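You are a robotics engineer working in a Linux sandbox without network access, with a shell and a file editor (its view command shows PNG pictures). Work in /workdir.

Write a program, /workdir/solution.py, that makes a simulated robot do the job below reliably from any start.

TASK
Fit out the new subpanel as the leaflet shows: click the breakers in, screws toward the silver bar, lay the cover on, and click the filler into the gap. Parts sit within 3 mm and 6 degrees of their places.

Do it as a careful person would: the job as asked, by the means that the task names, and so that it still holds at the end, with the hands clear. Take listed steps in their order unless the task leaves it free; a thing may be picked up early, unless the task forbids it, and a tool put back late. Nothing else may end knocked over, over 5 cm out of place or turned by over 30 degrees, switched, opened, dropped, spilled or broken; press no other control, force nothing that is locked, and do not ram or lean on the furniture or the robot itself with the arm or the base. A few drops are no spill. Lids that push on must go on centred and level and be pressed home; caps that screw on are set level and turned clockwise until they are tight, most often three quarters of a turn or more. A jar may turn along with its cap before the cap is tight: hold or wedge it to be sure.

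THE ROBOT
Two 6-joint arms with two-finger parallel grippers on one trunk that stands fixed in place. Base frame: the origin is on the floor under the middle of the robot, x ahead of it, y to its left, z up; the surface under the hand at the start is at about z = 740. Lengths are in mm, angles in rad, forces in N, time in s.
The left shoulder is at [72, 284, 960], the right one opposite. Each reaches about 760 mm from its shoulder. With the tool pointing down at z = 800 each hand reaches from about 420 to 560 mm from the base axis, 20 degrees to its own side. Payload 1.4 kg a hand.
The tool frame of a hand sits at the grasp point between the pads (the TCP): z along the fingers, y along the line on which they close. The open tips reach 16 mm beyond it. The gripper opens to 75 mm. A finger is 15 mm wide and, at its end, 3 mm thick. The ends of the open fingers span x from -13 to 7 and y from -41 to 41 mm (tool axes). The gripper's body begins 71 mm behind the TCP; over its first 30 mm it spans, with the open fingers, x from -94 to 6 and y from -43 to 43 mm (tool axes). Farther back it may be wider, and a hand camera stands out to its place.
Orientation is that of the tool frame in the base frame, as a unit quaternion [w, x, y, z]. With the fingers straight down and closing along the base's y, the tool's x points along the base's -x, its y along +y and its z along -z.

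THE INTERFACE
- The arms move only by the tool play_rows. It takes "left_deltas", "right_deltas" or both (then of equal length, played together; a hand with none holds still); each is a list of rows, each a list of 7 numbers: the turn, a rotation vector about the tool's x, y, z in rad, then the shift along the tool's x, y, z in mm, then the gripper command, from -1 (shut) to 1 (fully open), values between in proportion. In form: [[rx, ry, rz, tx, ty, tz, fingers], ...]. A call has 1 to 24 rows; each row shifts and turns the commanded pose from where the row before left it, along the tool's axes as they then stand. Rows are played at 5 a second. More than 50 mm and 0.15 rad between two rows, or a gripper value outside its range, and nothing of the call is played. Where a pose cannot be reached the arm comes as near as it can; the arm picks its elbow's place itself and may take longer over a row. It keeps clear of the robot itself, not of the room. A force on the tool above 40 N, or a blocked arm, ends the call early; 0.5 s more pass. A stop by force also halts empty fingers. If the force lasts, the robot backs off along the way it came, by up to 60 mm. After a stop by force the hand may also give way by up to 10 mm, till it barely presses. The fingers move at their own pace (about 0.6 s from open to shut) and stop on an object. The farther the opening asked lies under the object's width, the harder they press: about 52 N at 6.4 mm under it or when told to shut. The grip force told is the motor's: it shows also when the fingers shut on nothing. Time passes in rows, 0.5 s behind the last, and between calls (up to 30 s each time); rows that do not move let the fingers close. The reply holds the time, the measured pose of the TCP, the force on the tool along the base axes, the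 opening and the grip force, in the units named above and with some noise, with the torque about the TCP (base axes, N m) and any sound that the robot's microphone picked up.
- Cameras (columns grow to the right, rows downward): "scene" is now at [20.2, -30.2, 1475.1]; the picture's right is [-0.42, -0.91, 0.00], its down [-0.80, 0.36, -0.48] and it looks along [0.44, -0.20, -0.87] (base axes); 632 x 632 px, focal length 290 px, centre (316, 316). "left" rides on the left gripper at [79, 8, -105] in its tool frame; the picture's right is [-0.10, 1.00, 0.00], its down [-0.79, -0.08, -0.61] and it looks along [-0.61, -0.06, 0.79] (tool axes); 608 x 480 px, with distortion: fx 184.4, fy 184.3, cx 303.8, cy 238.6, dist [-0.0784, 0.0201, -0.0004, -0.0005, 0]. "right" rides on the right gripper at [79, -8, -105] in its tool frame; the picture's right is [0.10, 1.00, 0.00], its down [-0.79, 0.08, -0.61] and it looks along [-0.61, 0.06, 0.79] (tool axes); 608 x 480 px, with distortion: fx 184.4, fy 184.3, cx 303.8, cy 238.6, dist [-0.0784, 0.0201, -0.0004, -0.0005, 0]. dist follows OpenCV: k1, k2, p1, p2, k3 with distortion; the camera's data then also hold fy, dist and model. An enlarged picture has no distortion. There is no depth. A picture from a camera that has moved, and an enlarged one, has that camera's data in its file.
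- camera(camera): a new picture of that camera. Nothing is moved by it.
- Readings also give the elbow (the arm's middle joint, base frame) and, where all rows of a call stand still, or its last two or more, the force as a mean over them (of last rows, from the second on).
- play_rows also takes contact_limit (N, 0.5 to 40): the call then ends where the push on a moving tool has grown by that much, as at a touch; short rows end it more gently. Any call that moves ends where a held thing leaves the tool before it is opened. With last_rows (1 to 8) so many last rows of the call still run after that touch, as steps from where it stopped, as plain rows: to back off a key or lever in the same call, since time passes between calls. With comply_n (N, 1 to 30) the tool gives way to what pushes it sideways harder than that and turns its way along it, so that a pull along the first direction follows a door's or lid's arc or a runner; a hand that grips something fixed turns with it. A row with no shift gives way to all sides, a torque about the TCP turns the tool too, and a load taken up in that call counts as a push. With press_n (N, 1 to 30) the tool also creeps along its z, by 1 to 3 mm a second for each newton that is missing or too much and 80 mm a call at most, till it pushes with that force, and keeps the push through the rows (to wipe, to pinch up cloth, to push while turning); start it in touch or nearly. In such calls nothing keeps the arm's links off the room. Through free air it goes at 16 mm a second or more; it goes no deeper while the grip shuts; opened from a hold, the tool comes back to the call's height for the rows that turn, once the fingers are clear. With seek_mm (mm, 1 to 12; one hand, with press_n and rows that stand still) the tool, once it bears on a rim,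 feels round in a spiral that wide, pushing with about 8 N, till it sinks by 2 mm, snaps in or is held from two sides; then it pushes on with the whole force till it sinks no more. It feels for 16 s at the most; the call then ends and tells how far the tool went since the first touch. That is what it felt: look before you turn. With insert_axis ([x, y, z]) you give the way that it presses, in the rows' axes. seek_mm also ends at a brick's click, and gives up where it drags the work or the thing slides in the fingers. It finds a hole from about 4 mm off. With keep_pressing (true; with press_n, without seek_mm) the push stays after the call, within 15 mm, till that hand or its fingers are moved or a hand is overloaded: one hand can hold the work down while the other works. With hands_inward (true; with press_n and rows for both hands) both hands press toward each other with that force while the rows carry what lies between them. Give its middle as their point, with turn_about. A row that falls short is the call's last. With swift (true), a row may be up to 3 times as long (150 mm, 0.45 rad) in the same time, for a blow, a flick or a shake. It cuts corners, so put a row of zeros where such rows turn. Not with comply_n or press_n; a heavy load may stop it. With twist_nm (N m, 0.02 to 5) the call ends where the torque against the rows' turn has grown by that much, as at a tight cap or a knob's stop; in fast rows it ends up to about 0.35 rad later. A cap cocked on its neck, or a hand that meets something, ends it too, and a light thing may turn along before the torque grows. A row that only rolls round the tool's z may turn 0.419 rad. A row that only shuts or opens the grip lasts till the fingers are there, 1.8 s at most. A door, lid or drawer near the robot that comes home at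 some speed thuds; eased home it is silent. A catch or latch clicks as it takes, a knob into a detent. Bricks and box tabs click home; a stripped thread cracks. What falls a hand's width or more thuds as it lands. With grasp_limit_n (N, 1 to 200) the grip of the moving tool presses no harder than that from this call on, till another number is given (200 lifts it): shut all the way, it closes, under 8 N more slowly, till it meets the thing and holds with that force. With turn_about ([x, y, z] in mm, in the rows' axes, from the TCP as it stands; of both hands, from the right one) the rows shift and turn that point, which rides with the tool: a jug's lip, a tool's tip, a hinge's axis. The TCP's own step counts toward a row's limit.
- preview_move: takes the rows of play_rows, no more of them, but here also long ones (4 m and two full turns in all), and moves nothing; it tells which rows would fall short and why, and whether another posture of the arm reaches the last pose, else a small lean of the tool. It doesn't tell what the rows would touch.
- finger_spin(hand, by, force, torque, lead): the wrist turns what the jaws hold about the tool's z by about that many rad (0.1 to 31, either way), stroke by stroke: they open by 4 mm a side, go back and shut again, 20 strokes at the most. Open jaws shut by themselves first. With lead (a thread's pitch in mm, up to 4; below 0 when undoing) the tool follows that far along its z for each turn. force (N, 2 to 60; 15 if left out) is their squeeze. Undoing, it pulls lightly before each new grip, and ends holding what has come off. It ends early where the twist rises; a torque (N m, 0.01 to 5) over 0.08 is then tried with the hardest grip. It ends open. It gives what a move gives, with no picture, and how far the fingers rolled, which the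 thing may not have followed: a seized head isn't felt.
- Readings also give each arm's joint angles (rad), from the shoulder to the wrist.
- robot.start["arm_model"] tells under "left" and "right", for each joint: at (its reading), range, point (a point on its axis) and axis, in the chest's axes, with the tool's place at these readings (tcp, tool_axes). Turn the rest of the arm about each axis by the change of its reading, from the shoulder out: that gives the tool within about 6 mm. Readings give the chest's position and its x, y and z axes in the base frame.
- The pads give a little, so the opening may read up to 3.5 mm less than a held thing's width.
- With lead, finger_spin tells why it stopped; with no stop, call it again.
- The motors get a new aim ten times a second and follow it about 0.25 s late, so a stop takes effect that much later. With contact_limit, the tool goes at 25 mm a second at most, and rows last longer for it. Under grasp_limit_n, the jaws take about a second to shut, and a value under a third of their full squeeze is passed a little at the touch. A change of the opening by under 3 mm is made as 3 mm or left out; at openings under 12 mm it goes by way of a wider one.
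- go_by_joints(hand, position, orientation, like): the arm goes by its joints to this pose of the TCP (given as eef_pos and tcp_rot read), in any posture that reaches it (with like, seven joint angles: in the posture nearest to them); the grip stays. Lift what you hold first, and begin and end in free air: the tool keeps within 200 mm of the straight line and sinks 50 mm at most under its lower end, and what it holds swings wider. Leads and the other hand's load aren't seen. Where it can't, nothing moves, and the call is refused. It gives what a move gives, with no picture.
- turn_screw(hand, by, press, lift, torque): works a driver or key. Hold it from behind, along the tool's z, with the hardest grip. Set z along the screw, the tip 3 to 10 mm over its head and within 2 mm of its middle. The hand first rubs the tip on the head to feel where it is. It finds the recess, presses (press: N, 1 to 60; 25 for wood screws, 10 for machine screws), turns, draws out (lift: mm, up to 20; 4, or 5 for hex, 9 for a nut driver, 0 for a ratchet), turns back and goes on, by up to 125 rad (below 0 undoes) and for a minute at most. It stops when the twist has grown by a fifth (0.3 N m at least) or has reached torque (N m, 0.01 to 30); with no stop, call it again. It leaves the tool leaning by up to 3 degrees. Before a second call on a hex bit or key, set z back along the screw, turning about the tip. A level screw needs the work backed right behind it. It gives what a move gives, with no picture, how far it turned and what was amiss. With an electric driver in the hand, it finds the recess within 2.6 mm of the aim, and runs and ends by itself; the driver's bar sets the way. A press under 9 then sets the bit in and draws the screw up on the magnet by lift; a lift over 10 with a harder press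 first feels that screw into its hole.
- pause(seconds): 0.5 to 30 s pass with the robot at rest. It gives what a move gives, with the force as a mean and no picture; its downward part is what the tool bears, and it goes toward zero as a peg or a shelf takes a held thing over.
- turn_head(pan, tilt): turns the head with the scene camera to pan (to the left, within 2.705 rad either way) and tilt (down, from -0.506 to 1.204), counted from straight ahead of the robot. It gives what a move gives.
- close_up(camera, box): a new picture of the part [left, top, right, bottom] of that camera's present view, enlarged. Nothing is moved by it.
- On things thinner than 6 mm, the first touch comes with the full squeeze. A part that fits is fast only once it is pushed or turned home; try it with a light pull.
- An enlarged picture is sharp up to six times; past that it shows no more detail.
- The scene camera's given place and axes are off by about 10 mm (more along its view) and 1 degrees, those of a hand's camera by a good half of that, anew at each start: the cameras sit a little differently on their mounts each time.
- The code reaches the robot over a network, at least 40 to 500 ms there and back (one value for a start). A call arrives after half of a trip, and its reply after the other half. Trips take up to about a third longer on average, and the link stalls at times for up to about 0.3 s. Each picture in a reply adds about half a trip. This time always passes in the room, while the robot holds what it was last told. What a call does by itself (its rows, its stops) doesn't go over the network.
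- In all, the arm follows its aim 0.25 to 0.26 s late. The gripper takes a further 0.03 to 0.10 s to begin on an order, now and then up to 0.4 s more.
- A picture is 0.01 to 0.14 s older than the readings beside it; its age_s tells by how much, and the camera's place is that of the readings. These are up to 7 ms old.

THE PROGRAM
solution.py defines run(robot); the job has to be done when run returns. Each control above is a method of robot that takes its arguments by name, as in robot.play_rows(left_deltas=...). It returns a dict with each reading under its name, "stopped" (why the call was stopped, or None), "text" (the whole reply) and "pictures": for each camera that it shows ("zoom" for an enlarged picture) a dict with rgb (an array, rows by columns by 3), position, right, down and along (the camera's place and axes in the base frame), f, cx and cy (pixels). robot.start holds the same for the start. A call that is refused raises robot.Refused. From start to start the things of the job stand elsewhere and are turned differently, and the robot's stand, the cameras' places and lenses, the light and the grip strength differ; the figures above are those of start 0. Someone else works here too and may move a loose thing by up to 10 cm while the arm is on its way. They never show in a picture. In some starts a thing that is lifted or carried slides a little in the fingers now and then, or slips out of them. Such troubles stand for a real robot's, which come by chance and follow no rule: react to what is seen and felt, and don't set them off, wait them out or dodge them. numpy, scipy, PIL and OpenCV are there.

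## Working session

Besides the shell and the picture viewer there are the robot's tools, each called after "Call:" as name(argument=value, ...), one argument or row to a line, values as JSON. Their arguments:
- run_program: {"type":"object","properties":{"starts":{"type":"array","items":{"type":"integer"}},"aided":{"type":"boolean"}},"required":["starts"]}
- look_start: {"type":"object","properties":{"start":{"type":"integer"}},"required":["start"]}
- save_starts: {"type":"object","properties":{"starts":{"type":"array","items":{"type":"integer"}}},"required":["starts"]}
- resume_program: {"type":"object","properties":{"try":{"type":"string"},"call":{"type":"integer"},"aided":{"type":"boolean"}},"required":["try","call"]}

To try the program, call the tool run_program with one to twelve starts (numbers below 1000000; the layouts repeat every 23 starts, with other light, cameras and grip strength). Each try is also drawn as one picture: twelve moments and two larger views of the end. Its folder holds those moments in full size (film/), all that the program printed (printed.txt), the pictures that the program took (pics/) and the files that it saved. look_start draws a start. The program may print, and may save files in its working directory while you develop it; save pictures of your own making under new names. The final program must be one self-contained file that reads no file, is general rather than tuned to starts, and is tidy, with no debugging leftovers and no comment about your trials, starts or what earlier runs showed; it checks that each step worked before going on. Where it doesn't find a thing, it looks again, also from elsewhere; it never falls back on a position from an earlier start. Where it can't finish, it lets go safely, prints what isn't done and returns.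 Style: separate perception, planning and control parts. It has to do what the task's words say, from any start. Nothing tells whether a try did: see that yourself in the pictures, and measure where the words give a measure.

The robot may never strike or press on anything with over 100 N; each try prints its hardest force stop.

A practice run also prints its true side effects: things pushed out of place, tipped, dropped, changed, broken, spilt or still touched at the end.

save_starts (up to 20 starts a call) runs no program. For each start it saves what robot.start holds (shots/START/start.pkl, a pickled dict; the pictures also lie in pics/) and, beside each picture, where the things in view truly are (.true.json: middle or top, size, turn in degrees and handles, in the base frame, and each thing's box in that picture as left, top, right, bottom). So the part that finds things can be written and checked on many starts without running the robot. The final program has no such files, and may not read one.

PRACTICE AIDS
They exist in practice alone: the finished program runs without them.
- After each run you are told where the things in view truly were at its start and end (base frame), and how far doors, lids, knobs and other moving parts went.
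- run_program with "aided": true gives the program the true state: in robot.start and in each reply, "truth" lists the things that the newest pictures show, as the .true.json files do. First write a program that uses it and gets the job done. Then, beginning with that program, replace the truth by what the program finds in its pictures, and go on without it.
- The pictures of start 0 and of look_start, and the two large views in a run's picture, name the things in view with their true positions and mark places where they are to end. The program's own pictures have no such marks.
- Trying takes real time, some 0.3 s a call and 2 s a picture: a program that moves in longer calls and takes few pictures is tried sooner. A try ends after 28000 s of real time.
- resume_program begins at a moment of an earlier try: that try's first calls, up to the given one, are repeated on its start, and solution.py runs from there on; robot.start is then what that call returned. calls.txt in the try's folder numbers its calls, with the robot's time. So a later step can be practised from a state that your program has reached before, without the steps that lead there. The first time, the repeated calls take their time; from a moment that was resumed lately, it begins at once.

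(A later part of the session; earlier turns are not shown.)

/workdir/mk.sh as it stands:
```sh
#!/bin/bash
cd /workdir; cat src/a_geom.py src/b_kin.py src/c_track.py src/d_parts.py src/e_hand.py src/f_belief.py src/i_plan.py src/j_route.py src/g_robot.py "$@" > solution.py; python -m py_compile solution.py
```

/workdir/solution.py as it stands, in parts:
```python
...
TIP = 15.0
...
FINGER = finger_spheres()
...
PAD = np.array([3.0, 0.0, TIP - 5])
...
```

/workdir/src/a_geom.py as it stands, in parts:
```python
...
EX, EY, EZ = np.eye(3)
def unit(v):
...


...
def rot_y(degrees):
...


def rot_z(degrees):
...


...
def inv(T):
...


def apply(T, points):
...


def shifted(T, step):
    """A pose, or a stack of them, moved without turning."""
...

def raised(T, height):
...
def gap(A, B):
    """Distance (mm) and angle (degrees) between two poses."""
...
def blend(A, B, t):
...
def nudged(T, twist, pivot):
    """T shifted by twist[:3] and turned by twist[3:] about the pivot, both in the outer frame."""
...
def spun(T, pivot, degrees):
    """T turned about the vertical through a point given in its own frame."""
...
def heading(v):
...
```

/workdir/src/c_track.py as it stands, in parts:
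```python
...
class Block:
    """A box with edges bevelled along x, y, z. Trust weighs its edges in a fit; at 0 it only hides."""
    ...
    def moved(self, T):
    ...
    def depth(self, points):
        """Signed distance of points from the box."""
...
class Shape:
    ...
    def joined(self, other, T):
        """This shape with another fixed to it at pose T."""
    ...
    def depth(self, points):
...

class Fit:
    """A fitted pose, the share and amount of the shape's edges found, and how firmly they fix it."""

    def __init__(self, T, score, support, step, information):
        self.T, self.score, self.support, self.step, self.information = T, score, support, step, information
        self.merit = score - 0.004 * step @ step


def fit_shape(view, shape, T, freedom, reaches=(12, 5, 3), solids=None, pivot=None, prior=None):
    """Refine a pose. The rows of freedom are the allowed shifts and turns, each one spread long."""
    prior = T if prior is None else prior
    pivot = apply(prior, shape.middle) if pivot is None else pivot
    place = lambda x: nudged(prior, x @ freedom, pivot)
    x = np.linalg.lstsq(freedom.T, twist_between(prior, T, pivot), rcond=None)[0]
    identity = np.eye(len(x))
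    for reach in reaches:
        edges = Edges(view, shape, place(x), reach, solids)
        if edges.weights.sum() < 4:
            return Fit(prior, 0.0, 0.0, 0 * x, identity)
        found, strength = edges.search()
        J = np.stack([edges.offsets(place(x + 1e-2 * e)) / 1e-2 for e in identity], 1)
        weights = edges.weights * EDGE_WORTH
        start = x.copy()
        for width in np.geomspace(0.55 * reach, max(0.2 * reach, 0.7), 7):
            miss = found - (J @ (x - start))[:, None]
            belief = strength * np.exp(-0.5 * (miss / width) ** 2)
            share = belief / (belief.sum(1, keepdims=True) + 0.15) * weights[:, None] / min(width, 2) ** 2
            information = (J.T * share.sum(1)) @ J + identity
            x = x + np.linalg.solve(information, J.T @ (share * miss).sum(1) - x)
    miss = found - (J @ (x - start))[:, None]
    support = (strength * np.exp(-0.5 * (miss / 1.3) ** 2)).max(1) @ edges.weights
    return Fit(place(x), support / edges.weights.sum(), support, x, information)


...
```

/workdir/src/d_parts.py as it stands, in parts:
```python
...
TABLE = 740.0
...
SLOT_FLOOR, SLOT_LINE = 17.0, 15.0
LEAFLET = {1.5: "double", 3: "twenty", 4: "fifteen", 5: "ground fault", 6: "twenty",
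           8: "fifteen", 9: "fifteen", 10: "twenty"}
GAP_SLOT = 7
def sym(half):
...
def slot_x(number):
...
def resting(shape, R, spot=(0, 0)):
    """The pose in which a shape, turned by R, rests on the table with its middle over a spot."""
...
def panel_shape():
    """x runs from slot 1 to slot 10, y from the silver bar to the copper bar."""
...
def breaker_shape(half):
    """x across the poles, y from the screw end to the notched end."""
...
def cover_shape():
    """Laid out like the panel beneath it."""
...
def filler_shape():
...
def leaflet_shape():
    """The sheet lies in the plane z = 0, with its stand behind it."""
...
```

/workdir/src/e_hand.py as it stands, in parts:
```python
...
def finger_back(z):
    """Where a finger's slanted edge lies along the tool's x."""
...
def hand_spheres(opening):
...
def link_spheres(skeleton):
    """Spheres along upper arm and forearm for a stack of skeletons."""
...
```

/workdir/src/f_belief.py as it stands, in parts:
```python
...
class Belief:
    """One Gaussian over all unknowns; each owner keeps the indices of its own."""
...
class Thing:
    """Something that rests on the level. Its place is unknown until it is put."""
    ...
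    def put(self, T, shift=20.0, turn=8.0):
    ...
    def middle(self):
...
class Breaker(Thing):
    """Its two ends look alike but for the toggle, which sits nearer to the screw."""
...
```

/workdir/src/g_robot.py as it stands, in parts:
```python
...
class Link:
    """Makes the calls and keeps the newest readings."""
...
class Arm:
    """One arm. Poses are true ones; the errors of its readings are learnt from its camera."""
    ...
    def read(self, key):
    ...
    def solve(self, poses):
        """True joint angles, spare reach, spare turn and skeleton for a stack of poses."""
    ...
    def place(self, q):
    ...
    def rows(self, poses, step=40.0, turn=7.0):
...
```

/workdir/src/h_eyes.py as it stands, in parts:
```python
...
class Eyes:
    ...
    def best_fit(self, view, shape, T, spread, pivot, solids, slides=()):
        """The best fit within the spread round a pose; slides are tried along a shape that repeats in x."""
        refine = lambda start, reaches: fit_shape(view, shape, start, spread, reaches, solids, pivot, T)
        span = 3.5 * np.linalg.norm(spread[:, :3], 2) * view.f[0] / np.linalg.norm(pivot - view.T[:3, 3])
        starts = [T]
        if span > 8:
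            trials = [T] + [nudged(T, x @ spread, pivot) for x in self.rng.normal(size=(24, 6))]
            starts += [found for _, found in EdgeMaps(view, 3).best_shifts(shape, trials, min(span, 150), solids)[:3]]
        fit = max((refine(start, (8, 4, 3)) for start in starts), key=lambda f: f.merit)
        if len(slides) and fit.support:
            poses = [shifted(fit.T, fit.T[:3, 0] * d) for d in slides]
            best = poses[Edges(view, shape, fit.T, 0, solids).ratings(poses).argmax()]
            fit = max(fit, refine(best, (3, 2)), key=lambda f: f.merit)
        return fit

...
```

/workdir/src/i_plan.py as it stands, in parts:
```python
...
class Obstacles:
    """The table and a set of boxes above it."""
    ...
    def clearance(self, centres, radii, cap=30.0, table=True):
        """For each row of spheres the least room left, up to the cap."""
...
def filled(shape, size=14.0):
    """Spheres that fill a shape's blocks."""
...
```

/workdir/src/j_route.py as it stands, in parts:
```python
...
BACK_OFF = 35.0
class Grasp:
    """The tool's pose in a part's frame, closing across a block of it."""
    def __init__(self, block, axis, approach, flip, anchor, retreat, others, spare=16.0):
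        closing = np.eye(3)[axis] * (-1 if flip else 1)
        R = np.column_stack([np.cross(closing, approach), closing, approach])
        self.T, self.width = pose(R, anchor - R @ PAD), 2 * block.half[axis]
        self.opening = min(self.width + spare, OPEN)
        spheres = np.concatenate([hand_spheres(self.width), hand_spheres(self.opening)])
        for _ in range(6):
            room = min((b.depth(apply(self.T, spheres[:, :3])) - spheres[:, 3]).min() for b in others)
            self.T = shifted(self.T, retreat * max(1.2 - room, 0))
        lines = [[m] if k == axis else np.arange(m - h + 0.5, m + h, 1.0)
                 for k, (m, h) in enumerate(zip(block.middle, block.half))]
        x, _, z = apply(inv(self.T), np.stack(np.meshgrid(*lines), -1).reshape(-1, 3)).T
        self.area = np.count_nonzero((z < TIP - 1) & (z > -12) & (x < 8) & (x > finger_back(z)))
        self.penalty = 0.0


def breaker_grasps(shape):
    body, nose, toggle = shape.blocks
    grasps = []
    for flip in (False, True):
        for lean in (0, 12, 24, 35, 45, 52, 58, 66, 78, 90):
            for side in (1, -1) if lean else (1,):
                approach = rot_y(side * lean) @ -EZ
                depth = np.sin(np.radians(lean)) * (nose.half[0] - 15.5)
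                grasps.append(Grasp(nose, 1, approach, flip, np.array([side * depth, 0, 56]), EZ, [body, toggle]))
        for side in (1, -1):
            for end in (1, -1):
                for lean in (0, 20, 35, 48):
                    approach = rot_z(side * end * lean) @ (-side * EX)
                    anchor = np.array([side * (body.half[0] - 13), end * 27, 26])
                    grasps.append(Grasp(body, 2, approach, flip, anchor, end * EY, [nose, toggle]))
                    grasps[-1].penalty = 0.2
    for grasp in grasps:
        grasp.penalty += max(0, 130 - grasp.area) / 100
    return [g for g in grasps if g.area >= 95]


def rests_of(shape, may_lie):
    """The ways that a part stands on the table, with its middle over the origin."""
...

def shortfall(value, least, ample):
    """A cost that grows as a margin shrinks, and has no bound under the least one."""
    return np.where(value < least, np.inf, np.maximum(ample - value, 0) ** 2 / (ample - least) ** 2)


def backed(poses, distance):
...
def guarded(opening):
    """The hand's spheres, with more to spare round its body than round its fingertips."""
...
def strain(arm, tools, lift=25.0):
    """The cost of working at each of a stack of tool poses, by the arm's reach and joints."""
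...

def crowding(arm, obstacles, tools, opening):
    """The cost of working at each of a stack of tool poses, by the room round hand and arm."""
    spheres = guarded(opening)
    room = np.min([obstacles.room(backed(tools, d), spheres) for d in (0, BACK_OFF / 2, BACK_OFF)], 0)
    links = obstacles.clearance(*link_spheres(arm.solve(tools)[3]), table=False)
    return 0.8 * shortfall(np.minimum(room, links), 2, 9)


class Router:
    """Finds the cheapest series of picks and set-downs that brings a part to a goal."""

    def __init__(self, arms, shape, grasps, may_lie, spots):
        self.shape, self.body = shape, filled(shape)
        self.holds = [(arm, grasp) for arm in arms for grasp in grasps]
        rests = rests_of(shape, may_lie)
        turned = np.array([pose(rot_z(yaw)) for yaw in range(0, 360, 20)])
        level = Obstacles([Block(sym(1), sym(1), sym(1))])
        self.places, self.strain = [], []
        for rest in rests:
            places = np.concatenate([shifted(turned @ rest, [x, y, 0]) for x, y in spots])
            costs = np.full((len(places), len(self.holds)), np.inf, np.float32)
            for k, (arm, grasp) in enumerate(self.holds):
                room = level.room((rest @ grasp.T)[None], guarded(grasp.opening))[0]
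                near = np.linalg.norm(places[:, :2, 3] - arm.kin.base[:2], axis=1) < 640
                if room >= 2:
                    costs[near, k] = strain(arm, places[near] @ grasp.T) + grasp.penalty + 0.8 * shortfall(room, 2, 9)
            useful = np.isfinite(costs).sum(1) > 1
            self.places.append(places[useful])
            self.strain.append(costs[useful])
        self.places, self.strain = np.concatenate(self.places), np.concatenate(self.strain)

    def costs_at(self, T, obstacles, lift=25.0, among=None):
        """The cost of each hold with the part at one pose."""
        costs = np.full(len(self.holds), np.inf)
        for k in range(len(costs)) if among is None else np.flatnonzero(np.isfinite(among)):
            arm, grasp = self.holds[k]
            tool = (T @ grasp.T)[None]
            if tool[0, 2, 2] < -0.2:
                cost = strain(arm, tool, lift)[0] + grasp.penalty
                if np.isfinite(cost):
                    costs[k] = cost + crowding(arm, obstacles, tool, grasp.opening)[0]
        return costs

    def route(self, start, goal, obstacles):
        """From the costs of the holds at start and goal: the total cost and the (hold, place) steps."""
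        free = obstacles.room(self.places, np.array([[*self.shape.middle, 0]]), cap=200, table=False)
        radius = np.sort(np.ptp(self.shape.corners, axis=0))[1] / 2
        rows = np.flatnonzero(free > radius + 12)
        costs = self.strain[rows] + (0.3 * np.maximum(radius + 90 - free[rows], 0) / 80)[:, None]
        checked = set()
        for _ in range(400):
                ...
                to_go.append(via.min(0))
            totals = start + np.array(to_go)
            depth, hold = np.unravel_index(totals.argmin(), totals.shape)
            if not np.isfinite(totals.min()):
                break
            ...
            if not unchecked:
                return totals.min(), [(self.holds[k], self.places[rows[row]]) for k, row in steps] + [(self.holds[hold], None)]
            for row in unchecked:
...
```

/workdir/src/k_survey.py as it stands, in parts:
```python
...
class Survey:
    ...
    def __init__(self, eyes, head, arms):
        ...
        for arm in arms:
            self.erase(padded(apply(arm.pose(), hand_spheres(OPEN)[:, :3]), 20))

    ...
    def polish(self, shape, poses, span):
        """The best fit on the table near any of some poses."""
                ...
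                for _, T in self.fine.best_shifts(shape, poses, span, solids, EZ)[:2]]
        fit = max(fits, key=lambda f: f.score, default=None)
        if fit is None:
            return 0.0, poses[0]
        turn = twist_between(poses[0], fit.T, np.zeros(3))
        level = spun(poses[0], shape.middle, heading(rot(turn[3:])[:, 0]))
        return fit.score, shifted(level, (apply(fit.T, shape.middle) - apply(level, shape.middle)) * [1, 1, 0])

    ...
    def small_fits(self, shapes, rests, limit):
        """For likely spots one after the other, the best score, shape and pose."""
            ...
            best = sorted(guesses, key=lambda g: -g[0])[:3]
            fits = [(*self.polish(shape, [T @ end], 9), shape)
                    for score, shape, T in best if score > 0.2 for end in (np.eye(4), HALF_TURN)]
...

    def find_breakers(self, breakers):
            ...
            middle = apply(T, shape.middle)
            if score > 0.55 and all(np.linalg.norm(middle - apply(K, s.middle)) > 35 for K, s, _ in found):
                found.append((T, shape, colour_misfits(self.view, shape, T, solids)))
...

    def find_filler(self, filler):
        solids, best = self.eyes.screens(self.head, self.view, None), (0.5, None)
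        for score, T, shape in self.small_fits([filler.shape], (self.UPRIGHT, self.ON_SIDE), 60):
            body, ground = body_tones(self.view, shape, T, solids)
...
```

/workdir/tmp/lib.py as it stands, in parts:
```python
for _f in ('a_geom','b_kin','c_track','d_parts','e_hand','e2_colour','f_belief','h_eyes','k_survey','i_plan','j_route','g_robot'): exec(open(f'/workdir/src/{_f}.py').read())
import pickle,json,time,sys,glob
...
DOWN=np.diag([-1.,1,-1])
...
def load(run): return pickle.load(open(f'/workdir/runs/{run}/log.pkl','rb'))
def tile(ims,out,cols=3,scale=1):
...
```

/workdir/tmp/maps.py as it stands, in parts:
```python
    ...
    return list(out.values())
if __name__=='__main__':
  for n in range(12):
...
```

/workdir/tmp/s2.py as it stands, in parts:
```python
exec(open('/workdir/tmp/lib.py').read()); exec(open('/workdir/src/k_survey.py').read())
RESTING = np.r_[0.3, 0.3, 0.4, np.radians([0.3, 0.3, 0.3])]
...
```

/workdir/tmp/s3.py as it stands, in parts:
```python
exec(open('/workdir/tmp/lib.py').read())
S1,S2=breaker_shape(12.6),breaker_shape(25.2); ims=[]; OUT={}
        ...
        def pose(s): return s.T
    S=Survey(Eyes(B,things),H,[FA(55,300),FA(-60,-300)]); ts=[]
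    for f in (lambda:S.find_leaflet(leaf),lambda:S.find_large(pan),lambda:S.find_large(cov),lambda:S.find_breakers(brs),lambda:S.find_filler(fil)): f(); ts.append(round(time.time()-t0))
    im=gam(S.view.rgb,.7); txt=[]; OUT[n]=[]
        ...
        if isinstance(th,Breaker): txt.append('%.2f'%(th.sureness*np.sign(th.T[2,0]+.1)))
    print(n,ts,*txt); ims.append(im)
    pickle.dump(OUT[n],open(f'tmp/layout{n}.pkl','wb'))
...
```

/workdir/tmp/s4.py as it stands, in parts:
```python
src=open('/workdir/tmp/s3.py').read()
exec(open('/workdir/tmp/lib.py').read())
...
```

```bash
cd /workdir; python - <<'E'
s=open('src/c_track.py').read()
a=s.index('class Fit:'); b=s.index('def fit_shape')
s=s[:a]+'''class Fit:
    """A fitted pose, with the share of the shape's edges found: in all, and in the worst direction."""

    def __init__(self, T, step, information, score=0.0, least=0.0):
        self.T, self.step, self.information, self.score, self.least = T, step, information, score, least
        self.merit = score - 0.004 * step @ step


'''+s[b:]
s=s.replace("return Fit(prior, 0.0, 0.0, 0 * x, identity)","return Fit(prior, 0 * x, identity)")
s=s.replace('''    support = (strength * np.exp(-0.5 * (miss / 1.3) ** 2)).max(1) @ edges.weights
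    return Fit(place(x), support / edges.weights.sum(), support, x, information)
''','''    support = (strength * np.exp(-0.5 * (miss / 1.3) ** 2)).max(1) * edges.weights
    met, sought = ((edges.across.T * w) @ edges.across for w in (support, edges.weights))
    least = np.linalg.eigvals(np.linalg.solve(sought + np.eye(2), met)).real.min()
    return Fit(place(x), x, information, support.sum() / edges.weights.sum(), least)
''')
open('src/c_track.py','w').write(s)
s=open('src/h_eyes.py').read()
s=s.replace("and fit.support:","and fit.score:")
open('src/h_eyes.py','w').write(s)
s=open('src/k_survey.py').read()
s=s.replace('''        fit = max(fits, key=lambda f: f.score, default=None)
        if fit is None:
            return 0.0, poses[0]
''','''        if not fits:
            return 0.0, poses[0]
        fit = max(fits, key=lambda f: f.score)
''')
s=s.replace("return fit.score, shifted(level","return min(fit.score, 1.25 * fit.least), shifted(level")
s=s.replace("self.polish(shape, [T @ end], 9)","self.polish(shape, [spun(T @ end, shape.middle, a) for a in (0, -5, 5)], 9)")
s=s.replace("if score > 0.55 and all","if score > 0.49 and all")
s=s.replace("        for score, T, shape in self.small_fits([filler.shape]","        for score, T, shape in self.small_fits([filler.shape]")
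open('src/k_survey.py','w').write(s)
s=open('tmp/s3.py').read()
s=s.replace("    for f in (lambda","    sc=[]; _sf=S.small_fits\n    def sf(*a):\n        for r in _sf(*a): sc.append(round(r[0],2)); yield r\n        sc.append('end')\n    S.small_fits=sf\n    for f in (lambda").replace("print(n,ts,*txt)","print(n,ts[-1],*txt,'|',*[x for x in sc if x=='end' or x>.38])")
open('tmp/s3.py','w').write(s)
E
export OMP_NUM_THREADS=1 OPENBLAS_NUM_THREADS=1; (python tmp/s3.py 0 1 2 3 4 5 & python tmp/s3.py 6 7 8 9 10 11; wait) 2>&1 | tail -30
```

```text
0 18 0.18 0.44 0.40 0.15 0.35 0.22 0.22 0.38 | 0.85 0.8 0.76 0.8 0.81 0.72 0.78 0.67 0.48 0.75 0.66
1 18 0.27 0.33 0.31 0.23 WRONG twenty 402 at [ 421. -859.  778.] 0.00 0.24 0.37 -0.12 | 0.8 0.79 0.52 0.84 0.72 0.71 0.77 0.81 0.78
2 16 0.21 0.22 0.20 0.16 WRONG twenty 230 at [ 409. -827.  778.] 0.00 0.48 0.16 0.30 | 0.86 0.51 0.81 0.86 0.81 0.78 0.67 0.77 0.72
3 17 0.26 0.30 0.42 0.13 0.03 0.24 0.35 0.53 | 0.88 0.83 0.82 0.84 0.71 0.61 0.67 0.8 0.72
4 17 0.20 0.01 0.42 0.32 0.45 0.43 0.21 0.45 | 0.76 0.81 0.79 0.85 0.67 0.67 0.8 0.69 0.69
5 19 0.28 0.41 0.37 -0.02 0.16 0.43 0.35 0.03 | 0.82 0.64 0.78 0.8 0.82 0.39 0.69 0.39 0.74 0.67 0.85 0.72
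6 19 0.06 0.47 0.49 0.25 0.10 0.21 0.44 0.46 | 0.85 0.86 0.87 0.82 0.79 0.87 0.58 0.87 0.74 0.46 0.67 0.52 0.74
7 16 0.34 0.32 0.27 0.23 WRONG twenty 14 at [ 695. -435.  753.] 0.42 0.32 WRONG fifteen 311 at [ 430. -861.  778.] 0.00 -0.07 | 0.85 0.78 0.43 0.85 0.68 0.84 0.67 0.78 0.7 0.75
8 16 0.42 0.45 0.36 0.25 0.40 -0.01 0.29 0.20 | 0.8 0.49 0.81 0.88 0.79 0.82 0.88 0.67 0.72 0.69 0.67
9 18 0.36 -0.03 0.03 0.31 0.40 0.25 0.33 0.34 | 0.83 0.39 0.64 0.69 0.49 0.87 0.8 0.79 0.75 0.64 0.7 0.8
10 16 0.24 0.33 0.38 0.35 0.18 0.46 0.24 0.32 | 0.83 0.78 0.78 0.78 0.81 0.41 0.78 0.78 0.77 0.71 0.76
11 27 0.49 0.29 0.46 0.19 0.02 0.44 0.47 0.12 | 0.8 0.44 0.76 0.82 0.67 0.79 0.81 0.52 0.67 0.75 0.63 0.57 0.49 0.39 0.43 0.49 0.41 0.4 0.63 end
```

```bash
cd /workdir; sed -i 's/self.erase(padded(apply(arm.pose(), hand_spheres(OPEN)\[:, :3\]), 20))/self.erase(padded(apply(arm.pose(), hand_spheres(OPEN)[:, :3]), 45))/' src/k_survey.py
python - <<'E'
s=open('src/j_route.py').read()
a=s.index('def breaker_grasps'); b=s.index('def shortfall')
s=s[:a]+'''def leaning_grasps(block, axis, leans, height, others, spare=16.0, depth=0.0):
    """Grasps across a block from above, leaning about the line on which the fingers close."""
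    sideways = np.eye(3)[1 - axis]
    grasps = []
    for flip, lean in itertools.product((False, True), np.radians(sorted({*leans, *np.negative(leans)}))):
        anchor = np.r_[block.middle[:2], height] + sideways * np.sin(lean) * depth
        grasps.append(Grasp(block, axis, -np.sin(lean) * sideways - np.cos(lean) * EZ, flip, anchor, EZ, others, spare))
    return grasps


def firm(grasps, least, ample):
    for grasp in grasps:
        grasp.penalty += 0.35 * max(0, ample - grasp.area) / (ample - least)
    return [g for g in grasps if g.area >= least]


def breaker_grasps(shape):
    body, nose, toggle = shape.blocks
    grasps = leaning_grasps(nose, 1, (0, 12, 24, 35), 56, [body, toggle])
    for grasp in grasps:
        grasp.T = shifted(grasp.T, -grasp.footprint[0] * EX)
    grasps += leaning_grasps(nose, 1, (45, 52, 58, 66, 78, 90), 56, [body, toggle], depth=nose.half[0] - 15.5)
    for flip, side, end, lean in itertools.product((False, True), (1, -1), (1, -1), (0, 20, 35, 48)):
        approach = rot_z(side * end * lean) @ (-side * EX)
        anchor = np.array([side * (body.half[0] - 13), end * 27, 26])
        grasps.append(Grasp(body, 2, approach, flip, anchor, end * EY, [nose, toggle]))
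        grasps[-1].penalty = 0.2
    return firm(grasps, 95, 130)


def cover_grasps(shape):
    corners = np.concatenate([b.corners() for b in shape.blocks[4:]])
    collar = Block(*np.stack([corners.min(0), corners.max(0)], 1))
    return firm(leaning_grasps(collar, 1, (0, 12, 24, 33), collar.low[2] + 4, shape.blocks[:4]), 90, 130)


def filler_grasps(shape):
    plug, flange, handle = shape.blocks
    grasps = [g for axis in (0, 1) for g in leaning_grasps(handle, axis, (0, 12, 24, 35, 45, 52), 14, [flange], 14 - 4 * (1 - axis))]
    return firm(grasps, 60, 95)


'''+s[b:]
s=s.replace('''        x, _, z = apply(inv(self.T), np.stack(np.meshgrid(*lines), -1).reshape(-1, 3)).T
        self.area = np.count_nonzero((z < TIP - 1) & (z > -12) & (x < 8) & (x > finger_back(z)))
        self.penalty = 0.0
''','''        points = np.stack(np.meshgrid(*lines), -1).reshape(-1, 3)
        x, _, z = apply(inv(self.T), points).T
        covered = points[(z < TIP - 1) & (x < 8) & (x > finger_back(z))]
        self.area = np.count_nonzero((z < TIP - 1) & (z > -12) & (x < 8) & (x > finger_back(z)))
        self.footprint = (covered.min(0) + covered.max(0)) / 2 if len(covered) else anchor
        self.penalty = 0.0
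''')
s=s.replace('''    spheres = guarded(opening)
    room = np.min([obstacles.room(backed(tools, d), spheres) for d in (0, BACK_OFF / 2, BACK_OFF)], 0)
''','''    wide, shut = guarded(grasp.opening), guarded(grasp.width)
    room = np.min([obstacles.room(backed(tools, d), wide) for d in (0, BACK_OFF / 2, BACK_OFF)]
                  + [obstacles.room(raised(tools, h), shut) + 0.5 for h in (0, 12, 30)], 0)
''').replace("def crowding(arm, obstacles, tools, opening)","def crowding(arm, obstacles, tools, grasp)").replace("crowding(arm, obstacles, tool, grasp.opening)","crowding(arm, obstacles, tool, grasp)")
s=s.replace('''    def __init__(self, arms, shape, grasps, may_lie, spots):''','''    def __init__(self, arms, shape, grasps, rests, spots):''')
s=s.replace('''        rests = rests_of(shape, may_lie)
''','')
s=s.replace("        for rest in rests:\n","        for rest in (resting(shape, R) for R in rests):\n")
s=s.replace('''            useful = np.isfinite(costs).sum(1) > 1''','''            useful = np.isfinite(costs).any(1)''')
s=s.replace('''    def route(self, start, goal, obstacles):
        """From the costs of the holds at start and goal: the total cost and the (hold, place) steps."""''','''    def route(self, start, goal, obstacles, fewest=0):
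        """From the costs of the holds at start and goal: the total cost and the (hold, place) steps."""''')
s=s.replace('''            totals = start + np.array(to_go)
''','''            totals = start + np.array(to_go)
            totals[:fewest] = np.inf
''')
s=s.replace("[(self.holds[k], self.places[rows[row]]) for k, row in steps] + [(self.holds[hold], None)]","[(k, self.places[rows[row]]) for k, row in steps] + [(hold, None)]")
open('src/j_route.py','w').write(s)
E
cat > src/l_push.py <<'E'
# ======================================================================================
# Planning: sliding a thing over the table with the shut fingers
# ======================================================================================

POSTURES = np.array([rot_z(swing) @ rot_y(elevation - 90) @ DOWN @ rot_z(roll)
                     for swing in (-22, 0, 22) for elevation in (20, 25, 31, 38, 46, 56, 70, 85)
                     for roll in (-90, -65, -35, 0, 35, 65, 90)])


class Face:
    """A place on an upright face of a thing where a fingertip may push."""

    def __init__(self, point, normal, top, bite):
        self.point, self.normal, self.top, self.tip = point, normal, top, max(TABLE + 3, top - bite)


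def faces_of(thing, blocks, bite):
    faces, T = [], thing.T
    for block in (b.moved(T) for b in blocks):
        up = int(np.abs(block.axes[2]).argmax())
        top = block.middle[2] + block.half[up]
        for k, sign in itertools.product({0, 1, 2} - {up}, (1, -1)):
            normal, along = sign * block.axes[:, k], 3 - k - up
            span = max(block.half[along] - 5, 0)
            tipping = top - TABLE > 0.75 * np.ptp(thing.corners @ normal) / 2 + 12
            for s in np.linspace(-span, span, 1 + 2 * int(np.ceil(np.sqrt(span) / 2))):
                point = block.middle + normal * block.half[k] + block.axes[:, along] * s
                face = Face(point, normal, top, top if tipping else bite)
                if thing.shape.depth(apply(inv(T), np.r_[(point + 5 * normal)[:2], face.tip + 3])) > 2:
                    faces.append(face)
    return faces


def sliding(thing, face, slant, length, steps=8):
    """The motions of a thing, one step after the other, under a push that keeps its slant to a face."""
    size = np.ptp(thing.shape.corners @ thing.T[:3, :3].T, axis=0)
    force, lever = rot_z(slant) @ -face.normal, (face.point - thing.middle) * [1, 1, 0]
    turn = np.cross(lever, force) / (0.4 * np.hypot(*size[:2])) ** 2
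    scale = min(length / np.linalg.norm(force + np.cross(turn, lever)), 0.4 / (abs(turn[2]) + 1e-9)) / steps
    step = nudged(np.eye(4), np.r_[force, turn] * scale, thing.middle)
    return np.array(list(itertools.accumulate([step] * steps, np.matmul)))


def touching(arm, face):
    """Tool poses, one for each posture, that touch a face, and how far each reaches past it."""
    R = rot_z(heading(face.point - arm.kin.base)) @ POSTURES
    fingers = hand_spheres(0)[:2 * len(FINGER)]
    centres, radii = fingers[:, :3] @ R.transpose(0, 2, 1), fingers[:, 3]
    height = face.tip - (centres[..., 2] - radii)[:, fingers[:, 2] > 5].min(1)
    below = centres[..., 2] + height[:, None] - 0.5 * radii < face.top
    ahead = np.where(below, radii - centres @ face.normal, -np.inf)
    first = ahead.argmax(1)
    contact = centres[np.arange(len(R)), first] - radii[first, None] * face.normal
    tools = np.tile(np.eye(4), (len(R), 1, 1))
    tools[:, :3, :3], tools[:, :2, 3], tools[:, 2, 3] = R, face.point[:2] - contact[:, :2], height
    return tools, np.maximum((R @ PAD - contact) @ face.normal, 0)


def stroke_for(arm, face, way, own, others):
    """The cost and poses of the best posture for a push along a way: above the start, at it, and onward."""
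    tools, overhang = touching(arm, face)
    offsets = [5 * face.normal + h * EZ for h in (45, 22, 10, 0)] + [p - face.point for p in way]
    cost = overhang / 60
    for offset in (offsets[0], offsets[3], offsets[-1]):
        _, reach, turn, _ = arm.solve(shifted(tools, offset))
        cost = cost + 0.3 * shortfall(reach, 2, 25) + 0.3 * shortfall(turn, 0.05, 0.25)
    spheres = guarded(0)
    for k in np.argsort(cost)[:min(40, np.isfinite(cost).sum())]:
        poses = np.array([shifted(tools[k], offset) for offset in offsets])
        room = min(own.room(poses[:4], spheres).min(), others.room(poses, spheres, table=False).min() - 3)
        if room > 1.5 and others.clearance(*link_spheres(arm.solve(poses)[3]), table=False).min() > 10:
            return cost[k], [poses[0], *poses[3:]]
    return np.inf, None


def plan_push(arms, thing, faces, others, wish, length):
    """The push that lowers wish(poses) the most: arm, tool poses and the thing's new pose, or None."""
    T, body = thing.T, filled(thing.shape)
    own = Obstacles([b.moved(T) for b in thing.shape.blocks])
    least_room = min(8, others.room(T[None], body, table=False)[0] - 0.5)
    pushes = [(face, sliding(thing, face, slant, length)) for face in faces for slant in (0, -18, 18)
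              if min(np.linalg.norm((face.point - arm.kin.base)[:2]) for arm in arms) < 770]
    gains = [wish(T[None]) - wish(motions @ T) for _, motions in pushes]
    best, plan = 0.5, None
    for k in np.argsort([-g.max() for g in gains]):
        face, motions = pushes[k]
        if gains[k].max() <= best:
            break
        free = np.cumprod(others.room(motions @ T, body, table=False) > least_room)
        last = int((gains[k] * free).argmax())
        gain = gains[k][last] * free[last]
        for arm in arms if gain > best else ():
            cost, tools = stroke_for(arm, face, [apply(M, face.point) for M in motions[:last + 1]], own, others)
            if gain / (1 + 0.5 * cost) > best:
                best, plan = gain / (1 + 0.5 * cost), (arm, tools, motions[last] @ T)
    return plan
E
cat > src/m_site.py <<'E'
# ======================================================================================
# Planning: the things on the table, and what to do with them next
# ======================================================================================

SHELF = Block((-200, 160), sym(420), (0, 900))
WALL = Block((950, 1100), sym(1500), (0, 2000))
COVER_SEAT = pose(None, [0, 0, 61.0])
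FILLER_SEAT = pose(None, [slot_x(GAP_SLOT), SLOT_LINE + 0.25, 74.3])


def breaker_seat(slot):
    return pose(None, [slot_x(slot), SLOT_LINE, SLOT_FLOOR])


class Site:
    """The things of the job. A part that is in its seat becomes a piece of the panel."""

    def __init__(self, belief, arms):
        self.arms = arms
        self.leaflet, self.panel = Thing(belief, "leaflet", leaflet_shape()), Thing(belief, "panel", panel_shape())
        self.cover, self.filler = Thing(belief, "cover", cover_shape()), Thing(belief, "filler", filler_shape())
        single, double = breaker_shape(12.6), breaker_shape(25.2)
        self.breakers = [Breaker(belief, kind, double if kind == "double" else single) for kind in LEAFLET.values()]
        self.things = [self.leaflet, self.panel, self.cover, self.filler, *self.breakers]
        self.filled, self.routers, self.spots = [], {}, None

    def placed(self):
        return [t for t in self.things if t.anchor is not None]

    def loose(self, kind=None):
        return [b for b in self.breakers if b in self.things and kind in (None, b.kind)]

    def attach(self, part, seat):
        self.things.remove(part)
        self.panel.shape = self.panel.shape.joined(part.shape, seat)

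    def obstacles(self, *but, more=()):
        blocks = [b.moved(T) for t, T in ((t, t.T) for t in self.placed() if t not in but) for b in t.shape.blocks]
        return Obstacles([*blocks, *more, SHELF, WALL])

    def mark_spots(self):
        """Spots for setting things down: in easy reach, and between things that stand on the table."""
        y = np.concatenate([t.corners[:, 1] for t in self.placed()])
        grid = np.array(list(itertools.product(range(270, 586, 45), np.arange(y.min() + 60, y.max() - 80, 45))))
        reach = np.min([np.linalg.norm(grid - arm.kin.base[:2], axis=1) for arm in self.arms], 0)
        self.spots = grid[reach < 540]

    def router(self, part):
        if part.shape not in self.routers:
            rests = [np.eye(3), rot_y(90), rot_y(-90)] if isinstance(part, Breaker) else [np.eye(3)]
            grasps = {"cover": cover_grasps, "filler": filler_grasps}.get(part.kind, breaker_grasps)(part.shape)
            self.routers[part.shape] = Router(self.arms, part.shape, grasps, rests, self.spots)
        return self.routers[part.shape]

    def seats(self):
        """Each part that is still to go in, with its seat, and the slot of a breaker."""
        slots = [(self.loose(kind)[0], breaker_seat(s), s) for s, kind in LEAFLET.items() if s not in self.filled]
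        rest = [(self.cover, COVER_SEAT, None), (self.filler, FILLER_SEAT, None)]
        return slots + [entry for entry in rest if entry[0] in self.things]

    def handy_panel_pose(self):
        """Where the panel should stand so that every seat is in easy reach."""
        steps = np.array([(x, y, 0) for x in range(0, -161, -20) for y in (0, -30, 30)])
        places = shifted(np.tile(self.panel.T, (len(steps), 1, 1)), steps)
        worst = np.zeros(len(places))
        for part, seat, _ in self.seats():
            costs = [strain(arm, places @ seat @ grasp.T, 80) + grasp.penalty + 2 * (1 + grasp.T[2, 2])
                     for arm, grasp in self.router(part).holds if grasp.T[2, 2] < -0.8]
            worst = np.maximum(worst, np.minimum(np.min(costs, 0), 5))
        distance = np.linalg.norm(steps, axis=1)
        return places[np.argmin(worst + 0.004 * distance + 0.3 * (distance > 0))]

    def slot_order(self):
        """The slots from one end of the row to the other, whichever way leaves the hands more room."""
        def cost(order):
            total, before = 0.0, []
            for slot in order:
                part, T = self.loose(LEAFLET[slot])[0], self.panel.T @ breaker_seat(slot)
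                obstacles = self.obstacles(*self.loose(), more=before)
                total += min(self.router(part).costs_at(T, obstacles, 80).min(), 9)
                before = before + [b.moved(T) for b in part.shape.blocks]
            return total
        return min(sorted(LEAFLET), sorted(LEAFLET, reverse=True), key=cost)

    def in_the_way(self, goal):
        """The lane that the panel sweeps on its way to a goal, and the loose things in it."""
        X, Y = np.abs(self.panel.shape.corners).max(0)[:2] + 12
        lane = [Block(sym(X), sym(Y), (0, 60), frame=blend(self.panel.T, goal, t)) for t in (0.25, 0.5, 0.75, 1)]
        side = unit(goal[:3, 3] - self.panel.T[:3, 3])
        things = [t for t in self.placed() if t not in (self.panel, self.leaflet)]
        body = filled(self.panel.shape, 10)
        way = np.array([blend(self.panel.T, goal, t) for t in np.linspace(0, 1, 9)])
        rooms = [Obstacles([b.moved(t.T) for b in t.shape.blocks]).room(way, body, table=False) for t in things]
        return lane, [t for t, room in zip(things, rooms) if room.min() < min(room[0] - 1, 14)]

    def toward_hands(self, part, obstacles):
        """A wish for a thing to lie nearer to an arm, and in the open."""
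        radius = np.linalg.norm(np.ptp(part.corners, axis=0)[:2]) / 2.8
        arm = min(self.arms, key=lambda a: np.linalg.norm((part.middle - a.kin.base)[:2]))
        low, high = self.spots.min(0), self.spots.max(0)

        def wish(poses):
            middles = (poses @ np.r_[part.shape.middle, 1])[:, :2]
            reach = np.linalg.norm(middles - arm.kin.base[:2], axis=1)
            room = obstacles.room(poses, np.array([[*part.shape.middle, radius]]), cap=70, table=False)
            outside = np.linalg.norm(middles - np.clip(middles, low, high + [300, 0]), axis=1)
            return np.abs(reach - np.clip(reach, 330, 430)) + 0.5 * (70 - room) + outside
        return wish

    def toward_pose(self, goal):
        def wish(poses):
            turn = np.linalg.norm(poses[:, :3, 0] - goal[:3, 0], axis=1)
            return np.linalg.norm(poses[:, :3, 3] - goal[:3, 3], axis=1) + 120 * turn
        return wish
E
sed -i "s/'j_route','g_robot'/'j_route','l_push','m_site','g_robot'/; /^DOWN=/d" tmp/lib.py
cat > tmp/off.py <<'E'
exec(open('/workdir/tmp/lib.py').read()); exec(open('/workdir/tmp/maps.py').read().split('\n',1)[1].split("if __name__")[0])
def desc(h):
    arm,g=h; d=g.T[:3,2]; return arm.side[0]+('N%+.0f'%np.degrees(np.arctan2(-d[0]-d[1],-d[2])) if g.width<51 else 'H')
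def world(n):
    class R: start=pickle.load(open(f'/workdir/shots/{n}/start.pkl','rb'))
    L=Link(R); B=Belief(); arms=[Arm(L,B,h) for h in('left','right')]; S=Site(B,arms); lay=pickle.load(open(f'/workdir/tmp/layout{n}.pkl','rb'))
    for t,(k,T) in zip(S.things,lay): t.put(T,1,1)
    S.mark_spots(); return S
def shove(S,part,wish,blocks,bite,length):
    t0=time.time(); p=plan_push(S.arms,part,faces_of(part,blocks,bite),S.obstacles(part),wish,length)
    if p is None: print('   NO PUSH',part.kind); return False
    m=part.middle; loc=apply(inv(part.T),apply(p[1][1],PAD)); part.put(p[2]); print('   push',part.kind,p[0].side,'at',loc.round(),'elev %.0f'%np.degrees(np.arcsin(-p[1][0][2,2])),m[:2].round(),'->',part.middle[:2].round(),'%.1fs'%(time.time()-t0)); return True
def bring(S,parts,goal,tag):
    t0=time.time(); Ro=S.router(parts[0])
    for k in range(8):
        rs=[(*Ro.route(Ro.costs_at(p.T,S.obstacles(p)),goal,S.obstacles(p)),p) for p in parts]
        c,st,p=min(rs,key=lambda r:r[0])
        if np.isfinite(c): print(' ',tag,p.kind,'goal %.1f total %.1f'%(goal.min(),c),*[desc(Ro.holds[k]) for k,_ in st],'%.0fs'%(time.time()-t0)); return p,st
        p=min(parts,key=lambda p:S.toward_hands(p,S.obstacles(p))(p.T[None])[0])
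        if not shove(S,p,S.toward_hands(p,S.obstacles(p)),p.shape.blocks,14,{'cover':90,'filler':30}.get(p.kind,50)): break
    print('  FAIL',tag,goal.min()); return p,None
if __name__=='__main__':
  for n in map(int,sys.argv[1:]):
    S=world(n); t0=time.time(); G=S.handy_panel_pose(); print('LAYOUT',n,S.panel.T[:2,3].round(),G[:2,3].round(),'%.0fs'%(time.time()-t0))
    if gap(G,S.panel.T)[0]>1:
        while True:
            lane,way=S.in_the_way(G)
            if not way: break
            p=way[0]; Ro=S.router(p); c,st=Ro.route(Ro.costs_at(p.T,S.obstacles(p)),np.zeros(len(Ro.holds)),S.obstacles(p,more=lane),1)
            if not st: print('  cannot clear',p.kind); S.things.remove(p); continue
            p.put(st[0][1]); print('  clear',p.kind,desc(Ro.holds[st[0][0]]),p.middle.round())
        while gap(G,S.panel.T)[0]>15 and shove(S,S.panel,S.toward_pose(G),S.panel.shape.blocks[:4],16,130): pass
    for slot in S.slot_order():
        ps=S.loose(LEAFLET[slot]); goal=S.router(ps[0]).costs_at(S.panel.T@breaker_seat(slot),S.obstacles(),80)
        p,st=bring(S,ps,goal,slot); S.attach(p,breaker_seat(slot)); S.filled.append(slot)
    for p,seat in ((S.cover,COVER_SEAT),(S.filler,FILLER_SEAT)):
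        goal=S.router(p).costs_at(S.panel.T@seat,S.obstacles(p),60); bring(S,[p],goal,''); S.attach(p,seat)
E
export OMP_NUM_THREADS=1 OPENBLAS_NUM_THREADS=1; (python tmp/s3.py 1 2 7 >tmp/o1 & python tmp/off.py 5 9 > tmp/o2 2>&1; wait); cut -c1-100 tmp/o1; cat tmp/o2
```

```text
1 15 0.27 0.33 0.31 0.23 -0.13 0.24 0.38 0.20 | 0.8 0.79 0.84 0.72 0.71 0.77 0.81 0.73 0.78
2 14 0.22 0.22 0.16 0.16 0.30 0.48 0.20 0.28 | 0.86 0.86 0.81 0.78 0.81 0.67 0.77 0.64 0.72
7 15 0.33 0.32 0.27 0.23 -0.07 0.32 0.42 0.48 | 0.85 0.78 0.43 0.85 0.84 0.67 0.7 0.78 0.75 0.75
LAYOUT 5 [ 455. -227.] [ 455. -227.] 2s
  10 twenty goal 0.0 total 1.9 rN+58 rN-24 2s
  9 fifteen goal 0.4 total 2.0 rN+45 rN-58 2s
  8 fifteen goal 0.4 total 3.7 rH rN+45 rN-58 4s
  6 twenty goal 0.0 total 2.9 lH lN+45 rN+0 7s
  5 ground fault goal 0.4 total 3.5 lH lN-45 rN-12 6s
  4 fifteen goal 0.4 total 4.1 rH rN+45 rN-12 6s
  3 twenty goal 0.4 total 3.4 lH rN+45 lN-58 6s
  1.5 double goal 0.0 total 2.1 lN+90 lN+58 rN+0 0s
   push cover right at [167. -27.   8.] elev 31 [776. 146.] -> [766. 218.] 0.9s
   push cover left at [-170.  -41.    9.] elev 31 [766. 218.] -> [731. 156.] 1.4s
   push cover left at [-43.  18.  12.] elev 46 [731. 156.] -> [643. 163.] 1.3s
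   push cover left at [-2.  9. 14.] elev 56 [643. 163.] -> [558. 195.] 0.6s
   cover goal 0.6 total 1.9 lN-12 rN+0 4s
   push filler right at [26.  7.  9.] elev 31 [ 723. -606.] -> [ 704. -624.] 0.2s
   push filler right at [ 23. -10.   8.] elev 31 [ 704. -624.] -> [ 685. -643.] 0.2s
   push filler right at [ 23. -10.   9.] elev 31 [ 685. -643.] -> [ 660. -657.] 0.3s
   push filler right at [22. -9.  9.] elev 31 [ 660. -657.] -> [ 633. -666.] 0.5s
   push filler right at [ -3. -40.   8.] elev 38 [ 633. -666.] -> [ 620. -640.] 0.4s
   push filler right at [ 14. -37.  10.] elev 38 [ 620. -640.] -> [ 601. -617.] 0.1s
   filler goal 0.5 total 1.9 rN+45 rN-12 2s
LAYOUT 9 [595. -61.] [495. -91.] 2s
  clear fifteen rH [ 270. -514.  753.]
  clear fifteen rN+45 [ 270. -244.  777.]
   push panel right at [  0. -86.  58.] elev 85 [595. -61.] -> [498. -73.] 0.2s
   push panel left at [-162.   62.   59.] elev 70 [498. -73.] -> [495. -89.] 0.1s
  1.5 double goal 0.0 total 0.1 rN+45 0s
  3 twenty goal 0.2 total 2.1 lH rN+45 1s
  4 fifteen goal 0.3 total 0.3 rN+45 0s
  5 ground fault goal 0.3 total 2.4 lH rN+45 1s
  6 twenty goal 0.3 total 2.3 lH rN+45 1s
  8 fifteen goal 0.0 total 0.6 rN+58 0s
  9 fifteen goal 0.4 total 1.8 rN+45 rN+12 0s
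   push twenty right at [-5. 18. 81.] elev 46 [ 644. -318.] -> [ 595. -322.] 0.1s
  10 twenty goal 0.4 total 3.7 rH rN-45 rN+12 1s
   push cover left at [-113.    7.   14.] elev 56 [778. 352.] -> [689. 362.] 0.2s
   push cover left at [-120.   18.    8.] elev 85 [689. 362.] -> [601. 368.] 0.2s
   cover goal 0.6 total 3.0 lN-24 rN+33 1s
   filler goal 0.6 total 1.0 rN+45 0s
```

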